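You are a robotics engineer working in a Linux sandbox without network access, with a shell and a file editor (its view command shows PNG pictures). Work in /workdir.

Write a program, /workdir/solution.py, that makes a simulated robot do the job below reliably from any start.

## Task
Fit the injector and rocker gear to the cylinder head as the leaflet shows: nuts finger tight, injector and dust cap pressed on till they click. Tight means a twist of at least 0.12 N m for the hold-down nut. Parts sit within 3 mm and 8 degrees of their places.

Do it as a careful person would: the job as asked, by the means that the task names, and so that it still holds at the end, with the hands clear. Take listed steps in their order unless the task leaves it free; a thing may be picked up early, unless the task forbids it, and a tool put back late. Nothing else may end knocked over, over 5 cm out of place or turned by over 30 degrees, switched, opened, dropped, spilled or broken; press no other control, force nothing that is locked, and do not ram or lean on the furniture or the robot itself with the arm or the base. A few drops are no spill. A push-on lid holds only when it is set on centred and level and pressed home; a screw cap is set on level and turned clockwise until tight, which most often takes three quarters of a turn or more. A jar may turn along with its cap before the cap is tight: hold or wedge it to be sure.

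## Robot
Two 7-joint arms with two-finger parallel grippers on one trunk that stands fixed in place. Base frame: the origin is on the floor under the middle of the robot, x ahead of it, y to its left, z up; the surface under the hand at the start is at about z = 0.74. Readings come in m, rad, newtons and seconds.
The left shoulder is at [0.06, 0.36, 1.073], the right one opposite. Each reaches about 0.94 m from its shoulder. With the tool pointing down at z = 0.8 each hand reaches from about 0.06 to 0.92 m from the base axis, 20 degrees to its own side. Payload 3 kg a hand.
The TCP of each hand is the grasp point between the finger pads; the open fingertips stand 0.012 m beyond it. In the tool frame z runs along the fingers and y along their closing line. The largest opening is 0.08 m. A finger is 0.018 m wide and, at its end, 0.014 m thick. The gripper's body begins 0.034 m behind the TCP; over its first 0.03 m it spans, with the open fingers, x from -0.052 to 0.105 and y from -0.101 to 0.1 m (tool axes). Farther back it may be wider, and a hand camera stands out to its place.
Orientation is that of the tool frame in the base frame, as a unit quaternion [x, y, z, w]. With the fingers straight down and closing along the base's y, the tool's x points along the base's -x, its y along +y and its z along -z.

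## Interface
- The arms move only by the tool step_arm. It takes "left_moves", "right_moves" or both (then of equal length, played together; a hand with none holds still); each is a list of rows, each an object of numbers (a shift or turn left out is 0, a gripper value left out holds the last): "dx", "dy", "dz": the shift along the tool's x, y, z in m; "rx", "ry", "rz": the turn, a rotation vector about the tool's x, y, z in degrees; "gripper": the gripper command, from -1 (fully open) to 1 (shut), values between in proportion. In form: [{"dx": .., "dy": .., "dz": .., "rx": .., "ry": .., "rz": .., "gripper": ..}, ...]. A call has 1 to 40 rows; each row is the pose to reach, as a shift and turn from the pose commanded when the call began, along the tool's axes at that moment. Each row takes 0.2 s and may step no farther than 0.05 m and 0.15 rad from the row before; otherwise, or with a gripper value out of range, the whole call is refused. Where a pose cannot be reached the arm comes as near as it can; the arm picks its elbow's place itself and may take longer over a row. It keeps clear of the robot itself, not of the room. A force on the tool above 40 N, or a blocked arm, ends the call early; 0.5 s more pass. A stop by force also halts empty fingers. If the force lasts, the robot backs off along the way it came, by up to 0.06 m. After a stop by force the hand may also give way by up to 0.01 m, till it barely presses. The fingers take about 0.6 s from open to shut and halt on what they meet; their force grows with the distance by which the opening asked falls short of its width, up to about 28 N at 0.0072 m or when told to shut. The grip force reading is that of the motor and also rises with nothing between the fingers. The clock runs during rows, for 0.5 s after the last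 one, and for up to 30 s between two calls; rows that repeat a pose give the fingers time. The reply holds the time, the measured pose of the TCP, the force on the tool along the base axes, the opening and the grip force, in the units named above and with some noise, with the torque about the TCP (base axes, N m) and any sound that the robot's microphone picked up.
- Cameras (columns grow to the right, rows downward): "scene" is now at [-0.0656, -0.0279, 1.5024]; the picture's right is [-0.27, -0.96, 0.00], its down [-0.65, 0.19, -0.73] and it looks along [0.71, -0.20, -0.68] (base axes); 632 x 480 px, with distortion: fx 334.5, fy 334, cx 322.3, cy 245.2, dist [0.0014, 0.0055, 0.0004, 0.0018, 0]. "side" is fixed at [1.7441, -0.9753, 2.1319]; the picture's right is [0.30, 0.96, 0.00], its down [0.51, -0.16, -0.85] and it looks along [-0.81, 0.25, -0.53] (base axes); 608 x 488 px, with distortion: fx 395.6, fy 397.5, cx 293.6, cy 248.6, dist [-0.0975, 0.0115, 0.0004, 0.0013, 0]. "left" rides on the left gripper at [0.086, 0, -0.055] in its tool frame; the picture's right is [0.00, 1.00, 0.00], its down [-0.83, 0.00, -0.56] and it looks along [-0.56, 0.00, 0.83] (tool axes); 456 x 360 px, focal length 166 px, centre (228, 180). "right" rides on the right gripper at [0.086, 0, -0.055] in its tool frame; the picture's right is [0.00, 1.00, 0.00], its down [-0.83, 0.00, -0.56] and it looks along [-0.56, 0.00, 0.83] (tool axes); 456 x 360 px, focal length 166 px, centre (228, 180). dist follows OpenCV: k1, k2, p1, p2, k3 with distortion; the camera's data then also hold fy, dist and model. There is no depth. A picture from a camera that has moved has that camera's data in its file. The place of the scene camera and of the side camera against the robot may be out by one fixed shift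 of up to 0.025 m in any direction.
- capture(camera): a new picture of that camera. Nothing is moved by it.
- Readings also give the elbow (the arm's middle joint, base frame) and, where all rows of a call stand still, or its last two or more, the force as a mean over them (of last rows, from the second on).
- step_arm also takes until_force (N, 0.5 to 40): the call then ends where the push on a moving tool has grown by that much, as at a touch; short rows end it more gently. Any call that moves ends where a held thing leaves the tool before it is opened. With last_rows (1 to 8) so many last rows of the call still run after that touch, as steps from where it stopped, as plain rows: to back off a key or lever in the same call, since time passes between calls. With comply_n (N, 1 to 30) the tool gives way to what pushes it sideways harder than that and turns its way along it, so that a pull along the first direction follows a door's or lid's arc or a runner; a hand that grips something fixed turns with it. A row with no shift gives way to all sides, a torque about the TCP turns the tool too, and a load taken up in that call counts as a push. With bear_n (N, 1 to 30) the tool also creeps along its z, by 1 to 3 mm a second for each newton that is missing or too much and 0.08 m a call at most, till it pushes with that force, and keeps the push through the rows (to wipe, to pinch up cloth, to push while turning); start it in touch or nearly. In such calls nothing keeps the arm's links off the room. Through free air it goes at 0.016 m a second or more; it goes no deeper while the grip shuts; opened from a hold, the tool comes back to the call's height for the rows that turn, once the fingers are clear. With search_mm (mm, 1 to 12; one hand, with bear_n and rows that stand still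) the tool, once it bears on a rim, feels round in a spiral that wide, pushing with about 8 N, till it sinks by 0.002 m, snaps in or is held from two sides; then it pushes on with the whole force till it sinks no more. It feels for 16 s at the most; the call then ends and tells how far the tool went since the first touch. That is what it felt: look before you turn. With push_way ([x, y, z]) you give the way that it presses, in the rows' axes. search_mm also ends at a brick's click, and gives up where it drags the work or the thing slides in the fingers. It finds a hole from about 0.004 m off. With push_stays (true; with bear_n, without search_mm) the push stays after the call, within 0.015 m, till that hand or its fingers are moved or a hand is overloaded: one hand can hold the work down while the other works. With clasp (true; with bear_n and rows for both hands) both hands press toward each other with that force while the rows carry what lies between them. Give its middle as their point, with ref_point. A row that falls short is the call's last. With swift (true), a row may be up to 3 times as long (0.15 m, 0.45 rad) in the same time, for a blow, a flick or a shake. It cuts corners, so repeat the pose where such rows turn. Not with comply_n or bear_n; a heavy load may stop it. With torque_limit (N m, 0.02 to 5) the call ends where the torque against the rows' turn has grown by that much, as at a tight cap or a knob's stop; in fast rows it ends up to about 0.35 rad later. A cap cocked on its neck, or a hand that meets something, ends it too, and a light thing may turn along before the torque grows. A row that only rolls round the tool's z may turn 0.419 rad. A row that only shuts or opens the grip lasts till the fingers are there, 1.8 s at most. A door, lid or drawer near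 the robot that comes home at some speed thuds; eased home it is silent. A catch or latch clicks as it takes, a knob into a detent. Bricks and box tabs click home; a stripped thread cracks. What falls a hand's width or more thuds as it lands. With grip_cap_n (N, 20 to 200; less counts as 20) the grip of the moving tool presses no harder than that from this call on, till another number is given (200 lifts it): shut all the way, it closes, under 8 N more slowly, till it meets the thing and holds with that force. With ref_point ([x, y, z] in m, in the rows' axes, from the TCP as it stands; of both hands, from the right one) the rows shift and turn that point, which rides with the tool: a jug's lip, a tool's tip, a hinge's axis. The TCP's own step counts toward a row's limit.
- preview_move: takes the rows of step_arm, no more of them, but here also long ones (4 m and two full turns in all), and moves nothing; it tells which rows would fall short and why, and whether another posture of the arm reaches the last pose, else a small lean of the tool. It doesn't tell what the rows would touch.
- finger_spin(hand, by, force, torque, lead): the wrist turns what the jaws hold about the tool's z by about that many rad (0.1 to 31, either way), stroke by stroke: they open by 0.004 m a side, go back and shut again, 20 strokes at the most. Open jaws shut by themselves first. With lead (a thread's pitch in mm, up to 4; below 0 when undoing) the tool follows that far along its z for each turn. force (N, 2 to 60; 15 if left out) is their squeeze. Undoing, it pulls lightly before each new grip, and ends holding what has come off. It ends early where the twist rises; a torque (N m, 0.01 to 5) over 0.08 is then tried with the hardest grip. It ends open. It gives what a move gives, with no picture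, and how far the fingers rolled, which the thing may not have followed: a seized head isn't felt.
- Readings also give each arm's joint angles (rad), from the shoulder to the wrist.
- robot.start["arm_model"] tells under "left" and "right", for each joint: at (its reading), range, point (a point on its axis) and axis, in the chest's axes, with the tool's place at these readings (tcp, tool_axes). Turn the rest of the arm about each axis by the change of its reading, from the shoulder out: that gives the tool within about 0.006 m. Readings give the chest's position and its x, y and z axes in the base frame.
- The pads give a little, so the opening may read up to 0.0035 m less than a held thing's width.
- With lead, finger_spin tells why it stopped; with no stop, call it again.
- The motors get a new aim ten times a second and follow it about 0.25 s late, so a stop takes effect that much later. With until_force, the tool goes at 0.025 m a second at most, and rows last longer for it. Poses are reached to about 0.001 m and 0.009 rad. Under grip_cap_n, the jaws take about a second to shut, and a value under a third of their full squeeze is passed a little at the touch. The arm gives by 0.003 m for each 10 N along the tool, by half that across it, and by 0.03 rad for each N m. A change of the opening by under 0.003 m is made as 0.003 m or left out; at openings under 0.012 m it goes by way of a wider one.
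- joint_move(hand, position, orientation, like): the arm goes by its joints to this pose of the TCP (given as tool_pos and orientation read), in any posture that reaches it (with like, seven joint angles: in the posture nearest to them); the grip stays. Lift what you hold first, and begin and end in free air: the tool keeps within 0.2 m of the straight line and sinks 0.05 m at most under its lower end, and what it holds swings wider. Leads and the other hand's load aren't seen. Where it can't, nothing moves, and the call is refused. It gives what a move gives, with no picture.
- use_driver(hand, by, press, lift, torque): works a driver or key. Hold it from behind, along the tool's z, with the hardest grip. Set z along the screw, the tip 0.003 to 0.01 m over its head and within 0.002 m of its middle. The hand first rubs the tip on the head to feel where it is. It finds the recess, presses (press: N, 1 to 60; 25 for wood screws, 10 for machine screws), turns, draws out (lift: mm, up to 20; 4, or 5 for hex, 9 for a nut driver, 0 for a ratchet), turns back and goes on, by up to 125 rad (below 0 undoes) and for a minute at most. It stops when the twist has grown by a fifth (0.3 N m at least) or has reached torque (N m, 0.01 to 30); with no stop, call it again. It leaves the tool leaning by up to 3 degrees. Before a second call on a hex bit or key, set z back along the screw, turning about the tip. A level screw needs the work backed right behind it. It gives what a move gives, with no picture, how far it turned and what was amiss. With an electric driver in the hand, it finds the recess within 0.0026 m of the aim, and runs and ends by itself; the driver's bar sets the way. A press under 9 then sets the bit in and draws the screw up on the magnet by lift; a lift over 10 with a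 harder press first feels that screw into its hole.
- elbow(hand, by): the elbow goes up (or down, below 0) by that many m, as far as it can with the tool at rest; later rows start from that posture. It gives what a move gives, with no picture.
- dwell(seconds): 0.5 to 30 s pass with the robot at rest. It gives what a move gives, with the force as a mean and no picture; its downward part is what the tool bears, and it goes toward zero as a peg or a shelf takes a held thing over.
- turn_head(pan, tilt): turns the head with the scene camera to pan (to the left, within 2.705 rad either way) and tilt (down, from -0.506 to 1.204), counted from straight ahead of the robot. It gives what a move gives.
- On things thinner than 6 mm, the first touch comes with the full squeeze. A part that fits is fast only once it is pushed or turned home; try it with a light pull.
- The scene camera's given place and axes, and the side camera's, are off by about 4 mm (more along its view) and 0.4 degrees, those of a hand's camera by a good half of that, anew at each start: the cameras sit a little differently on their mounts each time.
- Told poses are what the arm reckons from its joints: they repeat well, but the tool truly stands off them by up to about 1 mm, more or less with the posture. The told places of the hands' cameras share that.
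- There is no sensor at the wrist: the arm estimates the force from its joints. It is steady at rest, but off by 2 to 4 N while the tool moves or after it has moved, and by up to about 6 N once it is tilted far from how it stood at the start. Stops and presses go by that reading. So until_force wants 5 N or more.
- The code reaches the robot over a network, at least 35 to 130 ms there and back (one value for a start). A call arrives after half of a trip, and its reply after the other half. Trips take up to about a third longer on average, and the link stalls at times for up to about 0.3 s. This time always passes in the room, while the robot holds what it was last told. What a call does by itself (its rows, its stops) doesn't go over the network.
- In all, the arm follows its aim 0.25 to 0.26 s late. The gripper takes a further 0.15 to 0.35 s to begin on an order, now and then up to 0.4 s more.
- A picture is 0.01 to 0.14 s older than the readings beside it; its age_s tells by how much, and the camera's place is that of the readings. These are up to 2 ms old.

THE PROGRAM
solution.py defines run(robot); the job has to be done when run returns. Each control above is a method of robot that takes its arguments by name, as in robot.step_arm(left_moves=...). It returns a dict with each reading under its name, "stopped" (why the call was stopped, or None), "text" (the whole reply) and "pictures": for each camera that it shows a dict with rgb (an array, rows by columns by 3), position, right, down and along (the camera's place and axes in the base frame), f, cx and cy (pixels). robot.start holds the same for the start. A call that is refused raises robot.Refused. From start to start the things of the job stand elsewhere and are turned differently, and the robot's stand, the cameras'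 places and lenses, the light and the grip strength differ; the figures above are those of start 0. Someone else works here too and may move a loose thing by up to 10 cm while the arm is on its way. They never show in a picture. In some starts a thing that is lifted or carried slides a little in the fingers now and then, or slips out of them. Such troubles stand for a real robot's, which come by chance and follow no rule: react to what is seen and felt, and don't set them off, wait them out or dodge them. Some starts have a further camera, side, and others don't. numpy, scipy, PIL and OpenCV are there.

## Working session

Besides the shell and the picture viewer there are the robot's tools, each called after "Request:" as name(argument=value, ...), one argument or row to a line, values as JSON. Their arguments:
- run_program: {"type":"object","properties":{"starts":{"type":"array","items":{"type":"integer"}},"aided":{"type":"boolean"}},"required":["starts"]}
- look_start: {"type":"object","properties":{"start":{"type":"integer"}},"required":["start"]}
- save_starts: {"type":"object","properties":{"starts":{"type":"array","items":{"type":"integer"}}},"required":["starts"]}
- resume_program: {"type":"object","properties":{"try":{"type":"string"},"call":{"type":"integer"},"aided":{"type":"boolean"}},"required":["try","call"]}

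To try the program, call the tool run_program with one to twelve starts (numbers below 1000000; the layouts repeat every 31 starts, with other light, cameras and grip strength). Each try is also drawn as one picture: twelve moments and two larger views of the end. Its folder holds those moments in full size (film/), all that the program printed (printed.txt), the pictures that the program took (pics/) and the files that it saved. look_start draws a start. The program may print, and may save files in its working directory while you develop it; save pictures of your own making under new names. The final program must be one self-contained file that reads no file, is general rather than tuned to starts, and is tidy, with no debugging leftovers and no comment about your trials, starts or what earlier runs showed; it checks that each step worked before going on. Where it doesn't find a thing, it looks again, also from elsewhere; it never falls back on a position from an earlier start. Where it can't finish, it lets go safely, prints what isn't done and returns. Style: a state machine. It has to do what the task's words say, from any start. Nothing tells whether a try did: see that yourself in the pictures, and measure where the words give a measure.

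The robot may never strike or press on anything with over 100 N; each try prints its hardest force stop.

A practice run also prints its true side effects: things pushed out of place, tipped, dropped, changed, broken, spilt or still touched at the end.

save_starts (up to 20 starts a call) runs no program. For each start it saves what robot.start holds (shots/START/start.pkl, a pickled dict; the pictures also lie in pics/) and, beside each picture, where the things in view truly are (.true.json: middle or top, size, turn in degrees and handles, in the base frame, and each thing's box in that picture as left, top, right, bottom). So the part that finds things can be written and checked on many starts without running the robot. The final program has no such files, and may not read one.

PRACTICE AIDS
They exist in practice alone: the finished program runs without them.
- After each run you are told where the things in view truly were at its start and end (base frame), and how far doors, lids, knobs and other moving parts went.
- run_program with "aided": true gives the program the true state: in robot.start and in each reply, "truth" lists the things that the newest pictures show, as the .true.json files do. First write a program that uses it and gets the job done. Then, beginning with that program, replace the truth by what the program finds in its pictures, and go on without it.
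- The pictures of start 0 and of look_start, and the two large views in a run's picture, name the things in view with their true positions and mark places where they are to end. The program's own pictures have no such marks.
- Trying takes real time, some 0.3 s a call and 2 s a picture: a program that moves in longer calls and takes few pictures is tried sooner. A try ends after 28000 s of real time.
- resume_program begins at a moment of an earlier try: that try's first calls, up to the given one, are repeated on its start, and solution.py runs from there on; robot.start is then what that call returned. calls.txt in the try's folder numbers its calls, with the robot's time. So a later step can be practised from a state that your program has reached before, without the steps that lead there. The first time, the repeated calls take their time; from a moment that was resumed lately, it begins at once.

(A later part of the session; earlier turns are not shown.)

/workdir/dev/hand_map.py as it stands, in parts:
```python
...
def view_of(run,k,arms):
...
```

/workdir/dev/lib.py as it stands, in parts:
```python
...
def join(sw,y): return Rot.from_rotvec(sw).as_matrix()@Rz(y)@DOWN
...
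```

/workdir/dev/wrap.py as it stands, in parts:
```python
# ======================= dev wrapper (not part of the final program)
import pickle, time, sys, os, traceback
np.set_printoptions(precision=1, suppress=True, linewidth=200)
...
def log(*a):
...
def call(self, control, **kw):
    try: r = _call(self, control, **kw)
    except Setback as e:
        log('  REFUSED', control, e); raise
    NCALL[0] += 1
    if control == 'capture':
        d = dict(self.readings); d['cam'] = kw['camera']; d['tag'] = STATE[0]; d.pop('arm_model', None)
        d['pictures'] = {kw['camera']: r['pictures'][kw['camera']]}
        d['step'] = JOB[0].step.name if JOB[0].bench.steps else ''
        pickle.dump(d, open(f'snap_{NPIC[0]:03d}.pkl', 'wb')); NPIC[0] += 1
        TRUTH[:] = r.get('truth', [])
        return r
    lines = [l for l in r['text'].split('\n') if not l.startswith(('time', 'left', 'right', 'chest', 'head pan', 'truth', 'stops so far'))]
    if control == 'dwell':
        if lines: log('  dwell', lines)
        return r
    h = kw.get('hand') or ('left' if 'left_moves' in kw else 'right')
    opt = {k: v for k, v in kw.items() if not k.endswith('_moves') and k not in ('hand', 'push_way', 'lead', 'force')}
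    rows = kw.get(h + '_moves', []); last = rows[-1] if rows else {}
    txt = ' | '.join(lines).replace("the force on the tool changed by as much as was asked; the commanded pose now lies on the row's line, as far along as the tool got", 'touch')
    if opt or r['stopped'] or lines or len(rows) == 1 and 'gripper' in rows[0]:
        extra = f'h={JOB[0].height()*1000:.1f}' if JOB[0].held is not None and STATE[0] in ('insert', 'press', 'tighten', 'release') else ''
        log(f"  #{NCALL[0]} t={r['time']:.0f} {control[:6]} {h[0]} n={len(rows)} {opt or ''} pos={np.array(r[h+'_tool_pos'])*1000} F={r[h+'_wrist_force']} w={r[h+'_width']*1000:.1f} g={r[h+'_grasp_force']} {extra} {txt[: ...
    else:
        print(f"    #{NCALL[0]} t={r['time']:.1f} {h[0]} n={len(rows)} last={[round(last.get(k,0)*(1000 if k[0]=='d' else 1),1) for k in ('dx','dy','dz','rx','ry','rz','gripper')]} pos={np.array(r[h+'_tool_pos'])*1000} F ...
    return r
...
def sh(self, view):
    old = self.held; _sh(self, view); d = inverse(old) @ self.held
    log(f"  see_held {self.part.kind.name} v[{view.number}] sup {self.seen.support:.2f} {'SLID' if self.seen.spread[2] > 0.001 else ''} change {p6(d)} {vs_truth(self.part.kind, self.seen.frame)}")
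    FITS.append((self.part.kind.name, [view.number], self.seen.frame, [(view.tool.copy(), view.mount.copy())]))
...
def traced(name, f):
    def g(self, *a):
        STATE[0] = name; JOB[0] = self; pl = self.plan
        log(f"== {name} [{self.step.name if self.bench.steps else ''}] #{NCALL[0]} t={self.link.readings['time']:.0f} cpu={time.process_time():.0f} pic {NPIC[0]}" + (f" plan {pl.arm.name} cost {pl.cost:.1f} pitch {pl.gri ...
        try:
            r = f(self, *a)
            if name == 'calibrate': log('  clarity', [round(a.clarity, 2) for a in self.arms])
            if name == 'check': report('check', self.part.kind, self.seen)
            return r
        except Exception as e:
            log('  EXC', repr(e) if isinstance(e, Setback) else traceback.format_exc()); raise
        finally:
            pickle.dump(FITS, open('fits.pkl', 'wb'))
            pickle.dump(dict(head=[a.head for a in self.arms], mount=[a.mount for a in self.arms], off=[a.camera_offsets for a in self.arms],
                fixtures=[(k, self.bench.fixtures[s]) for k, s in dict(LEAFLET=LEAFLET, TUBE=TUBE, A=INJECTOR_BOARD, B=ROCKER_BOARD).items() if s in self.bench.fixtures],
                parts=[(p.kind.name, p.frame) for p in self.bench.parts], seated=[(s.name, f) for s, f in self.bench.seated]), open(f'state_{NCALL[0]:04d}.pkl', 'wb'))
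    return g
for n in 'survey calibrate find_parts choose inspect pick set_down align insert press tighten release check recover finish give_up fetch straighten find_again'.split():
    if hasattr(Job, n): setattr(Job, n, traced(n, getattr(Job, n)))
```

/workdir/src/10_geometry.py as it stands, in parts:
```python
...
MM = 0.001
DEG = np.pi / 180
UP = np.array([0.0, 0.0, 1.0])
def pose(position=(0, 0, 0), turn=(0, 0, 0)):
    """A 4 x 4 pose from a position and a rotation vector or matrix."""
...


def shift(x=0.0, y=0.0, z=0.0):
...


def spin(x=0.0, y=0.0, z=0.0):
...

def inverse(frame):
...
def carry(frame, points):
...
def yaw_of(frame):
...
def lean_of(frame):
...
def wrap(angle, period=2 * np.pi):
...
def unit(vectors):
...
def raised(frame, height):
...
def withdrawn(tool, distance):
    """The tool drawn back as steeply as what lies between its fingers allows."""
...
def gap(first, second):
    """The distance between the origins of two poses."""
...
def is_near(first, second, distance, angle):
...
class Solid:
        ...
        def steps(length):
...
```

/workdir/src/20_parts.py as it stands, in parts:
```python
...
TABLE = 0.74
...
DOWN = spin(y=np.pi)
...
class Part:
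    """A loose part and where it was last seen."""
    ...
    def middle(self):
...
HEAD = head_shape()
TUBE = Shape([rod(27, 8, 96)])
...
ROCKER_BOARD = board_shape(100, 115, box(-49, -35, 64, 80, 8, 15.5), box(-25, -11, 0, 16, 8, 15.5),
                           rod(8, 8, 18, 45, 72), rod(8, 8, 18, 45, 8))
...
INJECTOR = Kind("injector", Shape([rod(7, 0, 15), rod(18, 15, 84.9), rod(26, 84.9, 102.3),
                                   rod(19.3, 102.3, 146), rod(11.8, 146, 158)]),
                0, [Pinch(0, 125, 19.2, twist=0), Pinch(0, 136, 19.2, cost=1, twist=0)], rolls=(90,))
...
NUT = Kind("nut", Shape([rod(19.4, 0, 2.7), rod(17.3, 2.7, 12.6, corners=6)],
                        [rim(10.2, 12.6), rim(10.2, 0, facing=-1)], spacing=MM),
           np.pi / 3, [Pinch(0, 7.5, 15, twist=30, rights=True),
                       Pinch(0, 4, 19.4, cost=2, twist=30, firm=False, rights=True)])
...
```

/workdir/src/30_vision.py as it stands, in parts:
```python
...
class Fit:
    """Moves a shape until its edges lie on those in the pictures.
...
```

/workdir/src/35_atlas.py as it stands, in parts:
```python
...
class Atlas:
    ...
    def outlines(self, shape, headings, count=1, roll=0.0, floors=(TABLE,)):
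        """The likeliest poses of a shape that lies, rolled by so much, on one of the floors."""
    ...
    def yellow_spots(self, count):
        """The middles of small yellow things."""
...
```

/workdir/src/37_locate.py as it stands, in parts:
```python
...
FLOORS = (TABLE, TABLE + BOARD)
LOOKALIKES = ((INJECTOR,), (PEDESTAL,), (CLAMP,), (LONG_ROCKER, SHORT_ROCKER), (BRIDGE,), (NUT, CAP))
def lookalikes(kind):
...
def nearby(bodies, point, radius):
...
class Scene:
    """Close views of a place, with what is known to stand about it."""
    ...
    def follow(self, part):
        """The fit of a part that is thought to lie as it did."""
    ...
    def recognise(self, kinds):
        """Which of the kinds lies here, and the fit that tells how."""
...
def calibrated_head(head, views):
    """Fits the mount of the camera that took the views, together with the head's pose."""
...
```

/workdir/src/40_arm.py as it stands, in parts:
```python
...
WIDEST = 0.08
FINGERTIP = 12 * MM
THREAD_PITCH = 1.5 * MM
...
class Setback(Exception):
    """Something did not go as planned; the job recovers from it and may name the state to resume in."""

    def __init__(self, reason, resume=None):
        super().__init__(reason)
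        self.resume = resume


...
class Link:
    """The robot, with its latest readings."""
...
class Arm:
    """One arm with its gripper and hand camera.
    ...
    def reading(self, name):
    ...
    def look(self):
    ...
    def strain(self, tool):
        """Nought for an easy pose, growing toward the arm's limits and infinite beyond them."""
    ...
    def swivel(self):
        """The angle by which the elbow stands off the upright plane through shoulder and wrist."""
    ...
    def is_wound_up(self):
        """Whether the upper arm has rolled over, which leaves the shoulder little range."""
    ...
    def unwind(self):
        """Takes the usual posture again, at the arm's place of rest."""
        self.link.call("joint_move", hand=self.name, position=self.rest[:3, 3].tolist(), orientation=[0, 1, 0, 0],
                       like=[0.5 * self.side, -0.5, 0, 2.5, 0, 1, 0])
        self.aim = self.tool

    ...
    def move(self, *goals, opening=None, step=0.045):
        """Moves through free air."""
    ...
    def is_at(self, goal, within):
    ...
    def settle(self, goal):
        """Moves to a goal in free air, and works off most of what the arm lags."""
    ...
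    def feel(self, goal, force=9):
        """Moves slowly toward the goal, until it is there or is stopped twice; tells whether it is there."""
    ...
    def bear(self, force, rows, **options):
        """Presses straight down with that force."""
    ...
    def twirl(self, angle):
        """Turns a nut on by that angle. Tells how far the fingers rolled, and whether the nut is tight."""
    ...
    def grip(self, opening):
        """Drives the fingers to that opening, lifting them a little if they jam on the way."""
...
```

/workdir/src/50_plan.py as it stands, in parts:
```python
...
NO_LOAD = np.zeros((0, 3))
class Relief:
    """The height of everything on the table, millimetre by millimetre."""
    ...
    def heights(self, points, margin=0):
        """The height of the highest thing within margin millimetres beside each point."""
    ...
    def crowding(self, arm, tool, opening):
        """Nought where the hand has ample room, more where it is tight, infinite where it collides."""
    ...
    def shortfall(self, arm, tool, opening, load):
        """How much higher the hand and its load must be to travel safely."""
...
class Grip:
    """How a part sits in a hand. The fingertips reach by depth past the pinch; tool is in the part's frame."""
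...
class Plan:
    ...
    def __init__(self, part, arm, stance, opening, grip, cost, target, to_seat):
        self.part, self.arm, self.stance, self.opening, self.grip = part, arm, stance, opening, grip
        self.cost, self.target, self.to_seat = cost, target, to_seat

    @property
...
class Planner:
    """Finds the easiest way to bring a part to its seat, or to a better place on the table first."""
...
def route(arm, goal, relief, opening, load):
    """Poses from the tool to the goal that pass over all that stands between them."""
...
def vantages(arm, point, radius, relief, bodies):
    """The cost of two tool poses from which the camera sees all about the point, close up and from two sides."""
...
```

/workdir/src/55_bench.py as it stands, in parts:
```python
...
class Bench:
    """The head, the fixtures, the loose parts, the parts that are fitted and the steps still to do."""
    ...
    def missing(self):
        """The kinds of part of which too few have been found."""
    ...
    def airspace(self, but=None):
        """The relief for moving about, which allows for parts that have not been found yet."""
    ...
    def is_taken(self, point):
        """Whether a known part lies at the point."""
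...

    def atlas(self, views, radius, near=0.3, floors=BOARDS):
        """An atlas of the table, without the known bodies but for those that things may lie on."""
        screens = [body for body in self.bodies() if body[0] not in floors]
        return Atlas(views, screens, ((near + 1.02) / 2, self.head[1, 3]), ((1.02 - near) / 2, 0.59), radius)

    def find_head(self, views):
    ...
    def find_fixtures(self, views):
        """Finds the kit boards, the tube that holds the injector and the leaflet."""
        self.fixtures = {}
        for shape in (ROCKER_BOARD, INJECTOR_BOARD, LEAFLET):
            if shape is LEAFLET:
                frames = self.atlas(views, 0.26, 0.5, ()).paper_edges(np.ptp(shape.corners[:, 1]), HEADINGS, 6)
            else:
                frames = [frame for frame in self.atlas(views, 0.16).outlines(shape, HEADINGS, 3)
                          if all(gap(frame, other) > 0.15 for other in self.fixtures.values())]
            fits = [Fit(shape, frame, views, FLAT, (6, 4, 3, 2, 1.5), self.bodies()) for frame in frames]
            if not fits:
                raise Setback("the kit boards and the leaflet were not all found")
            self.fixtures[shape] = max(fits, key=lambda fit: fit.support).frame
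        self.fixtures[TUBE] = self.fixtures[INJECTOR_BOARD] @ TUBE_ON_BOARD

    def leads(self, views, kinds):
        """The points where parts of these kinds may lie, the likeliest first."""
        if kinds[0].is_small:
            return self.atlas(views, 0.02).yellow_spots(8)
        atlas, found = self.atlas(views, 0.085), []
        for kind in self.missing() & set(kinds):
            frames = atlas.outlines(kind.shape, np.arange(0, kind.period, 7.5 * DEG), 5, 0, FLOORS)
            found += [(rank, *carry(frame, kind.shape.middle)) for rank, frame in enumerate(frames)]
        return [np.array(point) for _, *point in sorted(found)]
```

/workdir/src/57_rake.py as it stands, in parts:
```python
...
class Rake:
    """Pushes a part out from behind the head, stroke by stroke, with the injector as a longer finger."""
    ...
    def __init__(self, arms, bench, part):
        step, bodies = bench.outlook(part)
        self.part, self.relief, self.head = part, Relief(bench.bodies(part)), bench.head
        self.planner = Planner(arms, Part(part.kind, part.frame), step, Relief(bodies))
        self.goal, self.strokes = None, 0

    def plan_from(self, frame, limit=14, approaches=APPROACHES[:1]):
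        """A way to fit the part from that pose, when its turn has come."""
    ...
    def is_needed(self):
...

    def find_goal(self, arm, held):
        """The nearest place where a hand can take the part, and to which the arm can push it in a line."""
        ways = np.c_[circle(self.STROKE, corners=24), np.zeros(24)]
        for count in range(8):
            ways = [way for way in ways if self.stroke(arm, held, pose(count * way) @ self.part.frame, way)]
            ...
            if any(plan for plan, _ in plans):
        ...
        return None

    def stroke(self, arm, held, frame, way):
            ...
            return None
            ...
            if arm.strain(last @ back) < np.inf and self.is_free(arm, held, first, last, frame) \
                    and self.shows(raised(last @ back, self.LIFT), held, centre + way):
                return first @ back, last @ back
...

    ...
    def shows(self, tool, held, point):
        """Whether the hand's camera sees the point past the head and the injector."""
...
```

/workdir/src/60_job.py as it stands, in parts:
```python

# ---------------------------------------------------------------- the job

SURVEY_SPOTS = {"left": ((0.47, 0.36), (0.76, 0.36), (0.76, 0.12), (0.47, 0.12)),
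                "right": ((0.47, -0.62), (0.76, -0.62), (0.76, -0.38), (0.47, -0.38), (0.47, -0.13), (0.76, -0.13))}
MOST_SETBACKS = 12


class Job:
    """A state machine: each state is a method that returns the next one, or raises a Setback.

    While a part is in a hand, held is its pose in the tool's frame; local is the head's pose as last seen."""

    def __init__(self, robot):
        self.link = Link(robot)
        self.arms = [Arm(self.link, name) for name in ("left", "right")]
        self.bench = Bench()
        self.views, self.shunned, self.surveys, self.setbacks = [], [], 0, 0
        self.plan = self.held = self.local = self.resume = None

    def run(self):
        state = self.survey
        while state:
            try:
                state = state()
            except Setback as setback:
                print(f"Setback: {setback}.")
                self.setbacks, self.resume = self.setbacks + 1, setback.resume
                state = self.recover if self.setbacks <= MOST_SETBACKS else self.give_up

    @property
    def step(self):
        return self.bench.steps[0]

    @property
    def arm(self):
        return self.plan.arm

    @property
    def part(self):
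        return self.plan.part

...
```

```bash
cd /workdir; python3 - <<'EOF'
def sub(path, old, new, count=1):
    s=open(path).read(); assert s.count(old)>=1, (path, old); open(path,'w').write(s.replace(old,new,count))
sub('src/40_arm.py','like=[0.5 * self.side, -0.5, 0, 2.5, 0, 1, 0]','like=[-0.5, -0.5, 0, 2.5, 0, 1, 0]')
sub('src/40_arm.py','''    """Something did not go as planned; the job recovers from it and may name the state to resume in."""''','''    """Something did not go as planned. It may name the state in which the job is to resume."""''')
sub('src/50_plan.py','''        self.cost, self.target, self.to_seat = cost, target, to_seat
''','''        self.cost, self.origin, self.target, self.to_seat = cost, part.frame, target, to_seat
''')
s=open('src/55_bench.py').read()
a=s.index('    def leads(self')
s=s[:a]+'''    def leads(self, views, kinds, fallen):
        """The points where parts of these kinds may stand, or lie if they have fallen, the likeliest first."""
        if kinds[0].is_small:
            return self.atlas(views, 0.02).yellow_spots(8)
        atlas, found = self.atlas(views, 0.085), []
        for kind in self.missing() & set(kinds):
            for roll in kind.rolls if fallen else kind.rolls[:1]:
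                headings = np.arange(0, 2 * np.pi if roll else kind.period, 7.5 * DEG)
                frames = atlas.outlines(kind.shape, headings, 2 if roll else 5, roll, FLOORS)
                found += [(rank, *carry(frame, kind.shape.middle)) for rank, frame in enumerate(frames)]
        points = []
        for _, *point in sorted(found):
            if all(np.linalg.norm(other - point) > 15 * MM for other in points):
                points.append(np.array(point))
        return points
'''
s=s.replace('''    def atlas(self, views, radius''','''    def add(self, part):
        if part.kind in self.missing() and not self.is_taken(part.middle):
            self.parts.append(part)

    def atlas(self, views, radius''')
s=s.replace('''        self.fixtures = {}
        for shape in (ROCKER_BOARD''','''        self.fixtures.clear()
        for shape in (ROCKER_BOARD''')
open('src/55_bench.py','w').write(s)
open('src/60_job.py','w').write('''

# ---------------------------------------------------------------- the job

SURVEY_SPOTS = {"left": ((0.47, 0.36), (0.76, 0.36), (0.76, 0.12), (0.47, 0.12)),
                "right": ((0.47, -0.62), (0.76, -0.62), (0.76, -0.38), (0.47, -0.38), (0.47, -0.13), (0.76, -0.13))}
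SURE, FAIR, FAINT = 0.75, 0.55, 0.4  # the support of a fit, as a share of the camera's clarity
MOST_SETBACKS = 12


class Job:
    """A state machine: each state is a method that returns the next one, or raises a Setback.

    While a part is in a hand, held is its pose in the tool's frame; local is the head's pose as last seen.
    Shunned are the tool poses of the picks tried for this step, barren the points where a pick found nothing."""

    def __init__(self, robot):
        self.link = Link(robot)
        self.arms = [Arm(self.link, name) for name in ("left", "right")]
        self.bench = Bench()
        self.views, self.shunned, self.barren, self.stranded = [], [], [], []
        self.surveys = self.setbacks = 0
        self.plan = self.held = self.local = None

    def run(self):
        state = self.survey
        while state:
            try:
                state = state()
            except (Setback, ValueError, cv2.error) as setback:
                print(f"Setback: {setback}.")
                state = self.after_setback(state, getattr(setback, "resume", None))
        if self.bench.steps:
            print("Not done:", ", ".join(step.name for step in self.bench.steps))

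    def after_setback(self, state, resume):
        self.setbacks += 1
        if self.setbacks > MOST_SETBACKS + 3:
            return None
        if state in (self.give_up, self.finish) or self.setbacks > MOST_SETBACKS:
            return self.give_up
        return resume or (state if state in (self.tighten, self.release, self.check) else self.recover)

    @property
    def step(self):
        return self.bench.steps[0]

    @property
    def arm(self):
        return self.plan.arm

    @property
    def part(self):
        return self.plan.part

    # Getting about

    def travel(self, arm, goal, opening=None):
        """Takes one arm to the goal, once the other is out of its way."""
        for other in self.arms:
            if other is not arm and not other.is_at(other.rest, 0.03):
                self.fly(other, other.rest)
        if arm.is_wound_up() and gap(arm.aim, goal) > 0.1:
            self.fly(arm, arm.rest)
            arm.unwind()
        self.fly(arm, goal, opening)

    def fly(self, arm, goal, opening=None):
        if self.held is not None and arm is self.arm:
            relief, load = self.bench.airspace(self.part), carry(self.held, self.part.kind.skin)
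        else:
            relief, load = self.bench.airspace(), NO_LOAD
        arm.move(*route(arm, goal, relief, max(opening or 0, arm.opening), load), opening=opening)

    def look_from(self, arm, tool, opening=WIDEST):
        """A view from that pose, or from the nearest one that is free and in reach."""
        relief, outward = self.bench.airspace(), unit((tool[:3, 3] - arm.shoulder) * (1, 1, 0))
        for distance in sorted(np.arange(-0.4, 0.2, 0.01), key=abs):
            free = shift(*distance * outward) @ tool
            free = raised(free, max(relief.shortfall(arm, free, opening, NO_LOAD), 0))
            if arm.strain(free) < 5:
                self.travel(arm, free, opening)
                return arm.look()
        raise Setback(f"the {arm.name} arm has no place to look from")

    # Finding things

    def survey(self):
        """Looks over the whole table, each time from other sides."""
        heading = (0, 40, -40)[self.surveys % 3] * DEG
        self.surveys += 1
        self.views = [self.look_from(arm, shift(x, y, TABLE + 0.31) @ spin(z=heading) @ DOWN)
                      for arm in self.arms for x, y in SURVEY_SPOTS[arm.name]]
        calibrated = all(arm.head is not None for arm in self.arms)
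        if not calibrated:
            self.bench.find_head(self.views)
        if not calibrated or self.step.kind is INJECTOR:
            self.bench.find_fixtures(self.views)
        return self.find_parts if calibrated else self.calibrate

    def calibrate(self):
        """Learns from views of the head how each camera sits on its hand."""
        centre = carry(self.bench.head, (0.01, 0, 0))
        for arm in self.arms[::-1]:
            bearing = np.arctan2(*(centre - arm.shoulder)[1::-1])
            for turn, lean, height in ((85, 0, 0.27), (0, 0, 0.26), (0, -25, 0.3), (-85, 0, 0.27), (-140, 0, 0.33)):
                tool = pose(centre + height * UP) @ spin(z=bearing + arm.side * turn * DEG) @ spin(y=lean * DEG) @ DOWN
                self.views.append(self.look_from(arm, tool @ shift(x=0.04 * bool(lean))))
            head, support = calibrated_head(self.bench.head, [view for view in self.views if view.mount is arm.mount])
            if support < 0.25:
                raise Setback(f"the {arm.name} camera does not see the head clearly")
            arm.head, arm.clarity = head, support
        self.bench.head = self.arms[1].head
        self.bench.find_fixtures(self.views)
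        return self.find_parts

    def find_parts(self):
        """Follows up the leads in the survey, until each part that is needed has been seen close up."""
        bench = self.bench
        if INJECTOR in bench.missing():
            standing = Part(INJECTOR, raised(bench.fixtures[TUBE], 12 * MM))
            fit = Scene(self.views, standing.middle, bench.bodies()).follow(standing)
            if fit.support > FAINT * min(arm.clarity for arm in self.arms):
                bench.add(standing)
        for kinds in LOOKALIKES:
            if bench.missing() & set(kinds):
                self.follow_up(bench.leads(self.views, kinds, self.surveys > 1), kinds)
        if not bench.missing():
            self.surveys = 0
        elif self.surveys < 3:
            return self.survey
        elif self.step.kind not in [part.kind for part in bench.parts]:
            self.setbacks += 3
            raise Setback(f"no {self.step.kind.name} was found")
        return self.choose

    def follow_up(self, points, kinds):
        """Examines the points in turn. Doubtful finds count only if no better ones turn up."""
        bench, finds = self.bench, []
        for point in points:
            if bench.missing() & set(kinds) and not bench.is_taken(point):
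                finds.append(self.examine(point, kinds))
                if finds[-1][0] > SURE:
                    bench.add(finds[-1][1])
        for certainty, part in sorted(finds, key=by_cost, reverse=True):
            if certainty > FAIR and all(np.linalg.norm(part.middle - point) > 0.015 for point in self.barren):
                bench.add(part)

    def examine(self, point, kinds):
        """Looks closely at a point, once more if in doubt. Tells how certain it is of a part there, and the part."""
        bench, radius, best = self.bench, max(kind.size.max() for kind in kinds) / 2, (0, None)
        for _ in range(2):
            relief, bodies = bench.airspace(), nearby(bench.bodies(), point, 0.25)
            options = [(*vantages(arm, point, radius, relief, bodies), arm) for arm in self.arms]
            _, tools, arm = min(options, key=lambda option: option[0] + 2 * option[2].is_at(option[2].rest, 0.03))
            views = [self.look_from(arm, tool) for tool in tools]
            kind, fit = Scene(views, point, bodies).recognise(kinds) if views else (None, None)
            if kind not in bench.missing():
                break
            certainty, part = fit.support / arm.clarity, Part(kind, fit.frame)
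            best = max(best, (certainty, part), key=by_cost)
            if not FAINT < certainty < SURE or np.linalg.norm(part.middle - point) < 5 * MM:
                break
            point = part.middle
        return best

    def find_again(self):
        """Forgets where the planned part was, and looks for it on whatever lies below that place."""
        bench, kind, point = self.bench, self.part.kind, self.part.middle
        bench.parts = [part for part in bench.parts if part is not self.part]
        point[2] = min(point[2], Relief(bench.bodies()).heights(point[None], 3)[0] + kind.size[2] / 2)
        self.follow_up([point], lookalikes(kind))
        return self.survey if kind in bench.missing() else self.choose

    # Picking a part up

    def choose(self):
        """Chooses the part, the arm and the grip for the next step."""
        if not self.bench.steps:
            return self.finish
        parts = [part for part in self.bench.parts if part.kind is self.step.kind]
        if not parts:
            return self.survey
        plan = self.plan_for_injector(*parts) if self.step.kind is INJECTOR else self.plan_for(parts)
        if not plan:
            self.bench.parts = [part for part in self.bench.parts if part not in parts]
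            self.setbacks += 3
            raise Setback(f"no {self.step.kind.name} can be gripped where it lies")
        self.plan = plan
        return self.inspect

    def plan_for(self, parts, arms=None):
        plan = None
        for part in parts:
            planner = Planner(arms or self.arms, part, self.step, Relief(self.bench.bodies(part)), self.shunned)
            plan = planner.best(plan.cost if plan else Planner.DEAREST) or plan
        return plan

    def plan_for_injector(self, injector):
        """Notes the parts that no hand could reach, and prefers an arm that can push them out with the injector."""
        bench = self.bench
        rakes = (Rake(self.arms, bench, part) for part in bench.parts if part.middle[0] > bench.head[0, 3] + 0.1
                 and part is not injector)
        rakes = [rake for rake in rakes if rake.is_needed()]
        self.stranded = [rake.part for rake in rakes]

        def cost_of(plan):
            return plan.cost + 50 * sum(rake.find_goal(plan.arm, inverse(plan.grip.tool)) is None for rake in rakes)
        return min(filter(None, (self.plan_for([injector], [arm]) for arm in self.arms)), key=cost_of, default=None)

    def inspect(self):
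        """Checks from just above it that the part lies as it did."""
        arm, part, plan = self.arm, self.part, self.plan
        views = [self.look_from(arm, plan.hover @ shift(-0.05, 0, -0.05), plan.opening)]
        self.travel(arm, plan.hover, plan.opening)
        views.append(arm.look())
        fit = Scene(views, part.middle, self.bench.bodies(part)).follow(part)
        if fit.support < FAIR * arm.clarity or gap(fit.frame, part.frame) > 6 * MM:
            raise Setback(f"the {part.kind.name} does not lie as it did", self.find_again)
        planned, part.frame = plan.pick, fit.frame
        if not is_near(planned, plan.pick, 1.5 * MM, 3 * DEG):
            if Relief(self.bench.bodies(part)).crowding(arm, raised(plan.pick, 1 * MM), plan.opening) == np.inf:
                raise Setback(f"the fingers have too little room at the {part.kind.name}", self.choose)
        return self.pick

    def pick(self):
        arm, part, plan = self.arm, self.part, self.plan
        self.shunned.append(plan.pick)
        arm.settle(plan.hover)
        if not arm.feel(plan.pick, 12):
            raise Setback(f"the fingers met something on their way to the {part.kind.name}", self.find_again)
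        self.held = inverse(arm.tool) @ plan.pick @ inverse(plan.grip.tool)
        arm.grip(0)
        if arm.opening < 2 * MM:
            self.barren.append(part.middle)
        self.check_grip()
        in_tube = part.kind is INJECTOR and lean_of(part.frame) < 0.5
        arm.move(pose(0.1 * part.frame[:3, 2] if in_tube else 0.03 * UP) @ arm.aim, step=0.015)
        self.see_held(arm.look())
        return self.carry_on()

    def carry_on(self):
        """The state that follows once the part is in the hand."""
        if not self.plan.to_seat:
            return self.set_down
        return self.push_out if self.stranded else self.align

    def is_holding(self):
        if self.held is None:
            return False
        excess = self.arm.opening - self.plan.grip.width
        leeway = 3 * MM if self.plan.to_seat else 6 * MM
        return -1 * MM - leeway < excess < leeway and self.arm.reading("grasp_force") > 8

    def check_grip(self):
        if not self.is_holding():
            raise Setback(f"the {self.part.kind.name} is not in the fingers")

    def see_held(self, view):
        """Measures how the part sits in the fingers, and whether it has slid in them."""
        self.check_grip()
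        kind, frame = self.part.kind, view.tool @ self.held
        pivot = view.tool @ shift(z=FINGERTIP - self.plan.grip.depth)
        spread = (1 * MM, 1 * MM, 0.3 * MM, 0.005, 0.02 if kind.is_small else 0.05, 0.02)
        fits = [Fit(kind.shape, frame, [view], spread, (4, 3, 2, 1.5), pivot=pivot)]
        for slide, turn in itertools.product((0, 3 * MM), (0, 0.1, -0.1)):
            start = raised(pivot @ spin(y=turn) @ inverse(pivot) @ frame, -slide)
            fits.append(Fit(kind.shape, start, [view], (1.5 * MM, 0.5 * MM, 2 * MM, 0.02, 0.1, 0.02),
                            (6, 4, 3, 2, 1.5), pivot=pivot))
        fit = max(fits, key=lambda fit: fit.support * (1.25 if fit is fits[0] else 1))
        self.held = inverse(view.tool) @ fit.frame
        self.seen = fit

    def set_down(self):
        """Puts the part on a roomy spot of the table, from where it can be gripped better."""
        self.put_at(self.plan.target)
        return self.find_again

    def put_at(self, frame):
        arm = self.arm
        self.travel(arm, raised(frame, 15 * MM) @ inverse(self.held))
        self.see_held(arm.look())
        arm.feel(raised(frame, 0.5 * MM) @ inverse(self.held))
        self.let_go(8 * MM)

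    def let_go(self, spare):
        """Opens the fingers and draws them up and off the part."""
        arm, part = self.arm, self.part
        if self.held is not None:
            part.frame, self.held = arm.tool @ self.held, None
        arm.grip(max(self.plan.grip.width, arm.opening * (arm.reading("grasp_force") > 8)) + spare)
        top = carry(part.frame, part.kind.shape.corners)[:, 2].max()
        arm.move(withdrawn(arm.aim, top - arm.aim[2, 3] + 0.035), step=0.015)

    def push_out(self):
        """Pushes a stranded part with the injector to where a hand can take it."""
        arm, part = self.arm, self.stranded[0]
        rake = Rake(self.arms, self.bench, part)
        for _ in range(12):
            stroke = rake.next_stroke(arm, self.held)
            if not stroke:
                break
            self.travel(arm, raised(stroke[0], Rake.LIFT))
            self.see_pushed(part, arm.look())
            stroke = rake.next_stroke(arm, self.held)
            if stroke:
                self.travel(arm, raised(stroke[0], Rake.LIFT))
                arm.settle(raised(stroke[0], Rake.LIFT))
                if arm.feel(stroke[0]):
                    arm.feel(stroke[1])
                    part.frame = pose((arm.tool - stroke[0])[:3, 3] * Rake.STROKE / gap(*stroke)) @ part.frame
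                arm.move(raised(shift(*-4 * MM * unit((stroke[1] - stroke[0])[:3, 3])) @ arm.aim, Rake.LIFT), step=0.01)
                self.see_pushed(part, arm.look())
        self.stranded.pop(0)
        return self.carry_on()

    def see_pushed(self, part, view):
        self.see_held(view)
        bodies = self.bench.bodies(part) + [(INJECTOR.shape, view.tool @ self.held)]
        kind, fit = Scene([view], part.middle, bodies).recognise((part.kind,))
        if kind and fit.support > FAINT * self.arm.clarity:
            part.frame = fit.frame

    # Fitting a part

    def tool_at(self, height):
        """The tool's pose that holds the part at that height above its seat."""
        return raised(self.local @ self.plan.target, height) @ inverse(self.held)

    def height(self):
        return (self.arm.tool @ self.held)[2, 3] - (self.local @ self.plan.target)[2, 3]

    def see_head(self, view, part_frame):
        """Measures where the head stands, as the arm sees it from here."""
        head, step = self.arm.head, self.step
        others = self.bench.bodies(self.part, self.local)[1:] + [(step.kind.shape, part_frame)]
        self.local = Fit(HEAD, head, [view], (1.5 * MM, 1.5 * MM, 0.7 * MM, 0.001, 0.001, 0.003), (3, 2, 1.5, 1.5),
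                         others, pivot=pose(carry(head, step.seat[:3, 3] + step.entry * UP))).frame

    def align(self):
        """Brings the part just over its seat, and corrects by what the camera sees of both."""
        arm, step = self.arm, self.step
        self.local = arm.head
        self.travel(arm, self.tool_at(step.entry + 12 * MM))
        for _ in range(4):
            view = arm.look()
            self.see_held(view)
            self.see_head(view, view.tool @ self.held)
            goal = self.tool_at(step.entry + 4 * MM)
            aligned = arm.is_at(goal, 1.2 * MM)
            arm.settle(goal)
            if aligned:
                break
        return self.insert

    def insert(self):
        """Lowers the part onto its counterpart, feeling for the hole where it catches."""
        arm, step = self.arm, self.step
        self.link.snaps = 0
        lowest = step.rest - 2 * MM * (bool(step.finish) or not step.rest)
        for reach in (0, 3, 5):
            if reach:
                arm.bear(10, 3, search_mm=reach)
            arm.feel(raised(arm.aim, min(lowest - self.height(), 0)))
            self.check_grip()
            if self.height() < step.rest + np.clip(step.entry / 8, 2.5 * MM, 6 * MM):
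                return {"press": self.press, "tighten": self.run_down, None: self.release}[step.finish]
        raise Setback(f"the {step.name} does not go on")

    def press(self):
        for _ in range(2):
            self.arm.bear(30, 15)
            if self.link.snaps:
                return self.release
        raise Setback(f"the {self.step.name} did not click")

    def run_down(self):
        """Leaves the nut to its stud."""
        self.part.frame = raised(self.local @ self.plan.target, min(self.height(), self.step.rest))
        self.held = None
        return self.tighten

    def tighten(self):
        """Turns the nut a few turns at a time, with the tool over its axis, until the twist is there."""
        arm, part, upright = self.arm, self.part, Grip(NUT.pinches[0], 0, 0, 3.2 * MM)
        lowest = (self.local @ self.plan.target)[2, 3]
        if not arm.is_at(part.frame @ upright.tool, 3 * MM):
            arm.grip(upright.width + 10 * MM)
            arm.settle(part.frame @ upright.tool)
        for _ in range(7):
            rolled, tight = arm.twirl(12)
            part.frame[2, 3] = max(part.frame[2, 3] - rolled / (2 * np.pi) * THREAD_PITCH, lowest)
            if tight:
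                return self.release
            arm.settle(part.frame @ upright.tool)
        raise Setback(f"the {self.step.name} does not get tight", self.find_again)

    def release(self):
        self.let_go(10 * MM if self.step.kind is NUT else 6 * MM)
        return self.check

    def check(self):
        """Looks whether the part sits in its place."""
        step, view = self.step, self.arm.look()
        self.see_head(view, self.local @ self.plan.target)
        seat = self.local @ self.plan.target
        others, spread = self.bench.bodies(self.part, self.local), (0.5 * MM, 0.5 * MM, 3 * MM, 0.02, 0.02, 0.3)
        fits = [Fit(step.kind.shape, raised(seat, height), [view], spread, (4, 3, 2, 1.5), others, pivot=seat)
                for height in (0, 4 * MM, 8 * MM, 14 * MM)]
        fit = max(fits, key=lambda fit: fit.support * (1.2 if fit is fits[0] else 1))
        self.seen = fit
        if fit.support < FAINT * self.arm.clarity:
            raise Setback(f"the {step.name} is not on the head", self.find_again)
        turned = 0 if step.finish else abs(yaw_of(inverse(seat) @ fit.frame))
        if (gap(fit.frame, seat) > 3.5 * MM or max(lean_of(fit.frame), turned) > 6 * DEG) and step.finish != "press":
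            self.part.frame = pose((*seat[:2, 3], fit.frame[2, 3]), seat[:3, :3]) if step.finish else fit.frame
            raise Setback(f"the {step.name} does not sit right", self.tighten if step.finish else self.choose)
        self.bench.parts.remove(self.part)
        self.bench.seated.append((self.bench.steps.pop(0), self.plan.target))
        self.shunned, self.stranded, self.setbacks = [], [], 0
        return self.choose

    # Ending, well or otherwise

    def recover(self):
        """Goes on from what is now in the hand."""
        if self.is_holding():
            return self.carry_on()
        if self.held is not None:
            self.let_go(8 * MM)
            return self.find_again
        return self.choose if all(arm.head is not None for arm in self.arms) else self.survey

    def give_up(self):
        """Puts back what is in the hand."""
        if self.is_holding():
            self.put_at(self.plan.origin)
        self.held = None
        return self.finish

    def finish(self):
        for arm in self.arms:
            self.travel(arm, arm.rest)


def run(robot):
    Job(robot).run()
''')
sub('src/57_rake.py','''        self.goal, self.strokes = None, 0
''','''        self.goal = None
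''')
sub('src/57_rake.py','''    def find_goal(self, arm, held):''','''    def next_stroke(self, arm, held):
        """The stroke that brings the part nearer to a place in reach; none if it is there or cannot get there."""
        if self.plan_from(self.part.frame):
            return None
        for anew in (self.goal is None, True):
            self.goal = self.find_goal(arm, held) if anew else self.goal
            if self.goal is None:
                return None
            way = (self.goal - self.part.middle) * (1, 1, 0)
            stroke = np.linalg.norm(way) > self.STROKE / 2 and self.stroke(arm, held, self.part.frame,
                                                                           self.STROKE * unit(way))
            if stroke:
                return stroke
        return None

    def find_goal(self, arm, held):''')
sub('src/57_rake.py','''                    and self.shows(raised(last @ back, self.LIFT), held, centre + way):''','''                    and self.shows(raised(first @ back, self.LIFT), held, centre):''')
sub('dev/wrap.py',"give_up fetch straighten find_again","give_up push_out find_again")
sub('dev/wrap.py','''cpu={time.process_time():.0f} pic''','''cpu={time.process_time():.0f} mb={resource.getrusage(0).ru_maxrss//1024} pic''')
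sub('dev/wrap.py','import pickle, time,','import resource, pickle, time,')
sub('dev/wrap.py',"{'SLID' if self.seen.spread[2] > 0.001 else ''}","{'SLID' if self.seen.spread[2] > 0.001 else ''}")
sub('dev/wrap.py',"        if lines: log('  dwell', lines)\n        return r\n","        if lines: log('  dwell', lines)\n        return r\n    if control == 'elbow':\n        print(f\"    #{NCALL[0]} elbow {kw['hand']} sw={JOB[0].arms[kw['hand']=='right'].swivel()/DEG:.0f}\", file=ALL); return r\n")
EOF
./build.sh dev/wrap.py; awk 'length>120{print FILENAME": "FNR}' src/*.py; cat > dev/t_tube.py <<'EOF'
exec(open('/workdir/dev/hand_map.py').read())
for run in sorted(os.path.basename(d) for d in glob.glob('/workdir/runs/018_start*')):
    if not glob.glob(f'/workdir/runs/{run}/snap_025.pkl'): continue
    b,arms=state(run,70); V=[view_of(run,k,arms) for k in range(20)]
    st=Part(INJECTOR,raised(b.fixtures[TUBE],12*MM)); bod=b.bodies()
    f=Scene(V,st.middle,bod).follow(st); f2=Scene(V[:10],st.middle,bod).follow(st)
    off=Part(INJECTOR,shift(-0.05,0.04)@st.frame); f3=Scene(V[:10],off.middle,bod).follow(off)
    print(run,round(f.support,2),round(f2.support,2),'absent',round(f3.support,2),os.popen(f'grep clarity /workdir/runs/{run}/log.txt').read().strip())
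EOF
python3 dev/t_tube.py
```

```text
2042 solution.py
src/57_rake.py: 79
018_start31 0.59 0.59 absent 0.11 clarity [np.float64(0.61), np.float64(0.61)]
018_start34 0.67 0.68 absent 0.08 clarity [np.float64(0.7), np.float64(0.71)]
018_start35 0.64 0.65 absent 0.05 clarity [np.float64(0.67), np.float64(0.64)]
018_start38 0.64 0.65 absent 0.05 clarity [np.float64(0.66), np.float64(0.68)]
018_start39 0.54 0.55 absent 0.07 clarity [np.float64(0.55), np.float64(0.64)]
018_start40 0.57 0.62 absent 0.08 clarity [np.float64(0.67), np.float64(0.57)]
018_start42 0.67 0.69 absent 0.09 clarity [np.float64(0.67), np.float64(0.67)]
018_start43 0.54 0.57 absent 0.1 clarity [np.float64(0.67), np.float64(0.53)]
018_start44 0.67 0.67 absent 0.09 clarity [np.float64(0.66), np.float64(0.67)]
018_start46 0.53 0.55 absent 0.1 clarity [np.float64(0.63), np.float64(0.57)]
018_start47 0.58 0.62 absent 0.07 clarity [np.float64(0.65), np.float64(0.63)]
018_start49 0.57 0.62 absent 0.06 clarity [np.float64(0.66), np.float64(0.56)]
```

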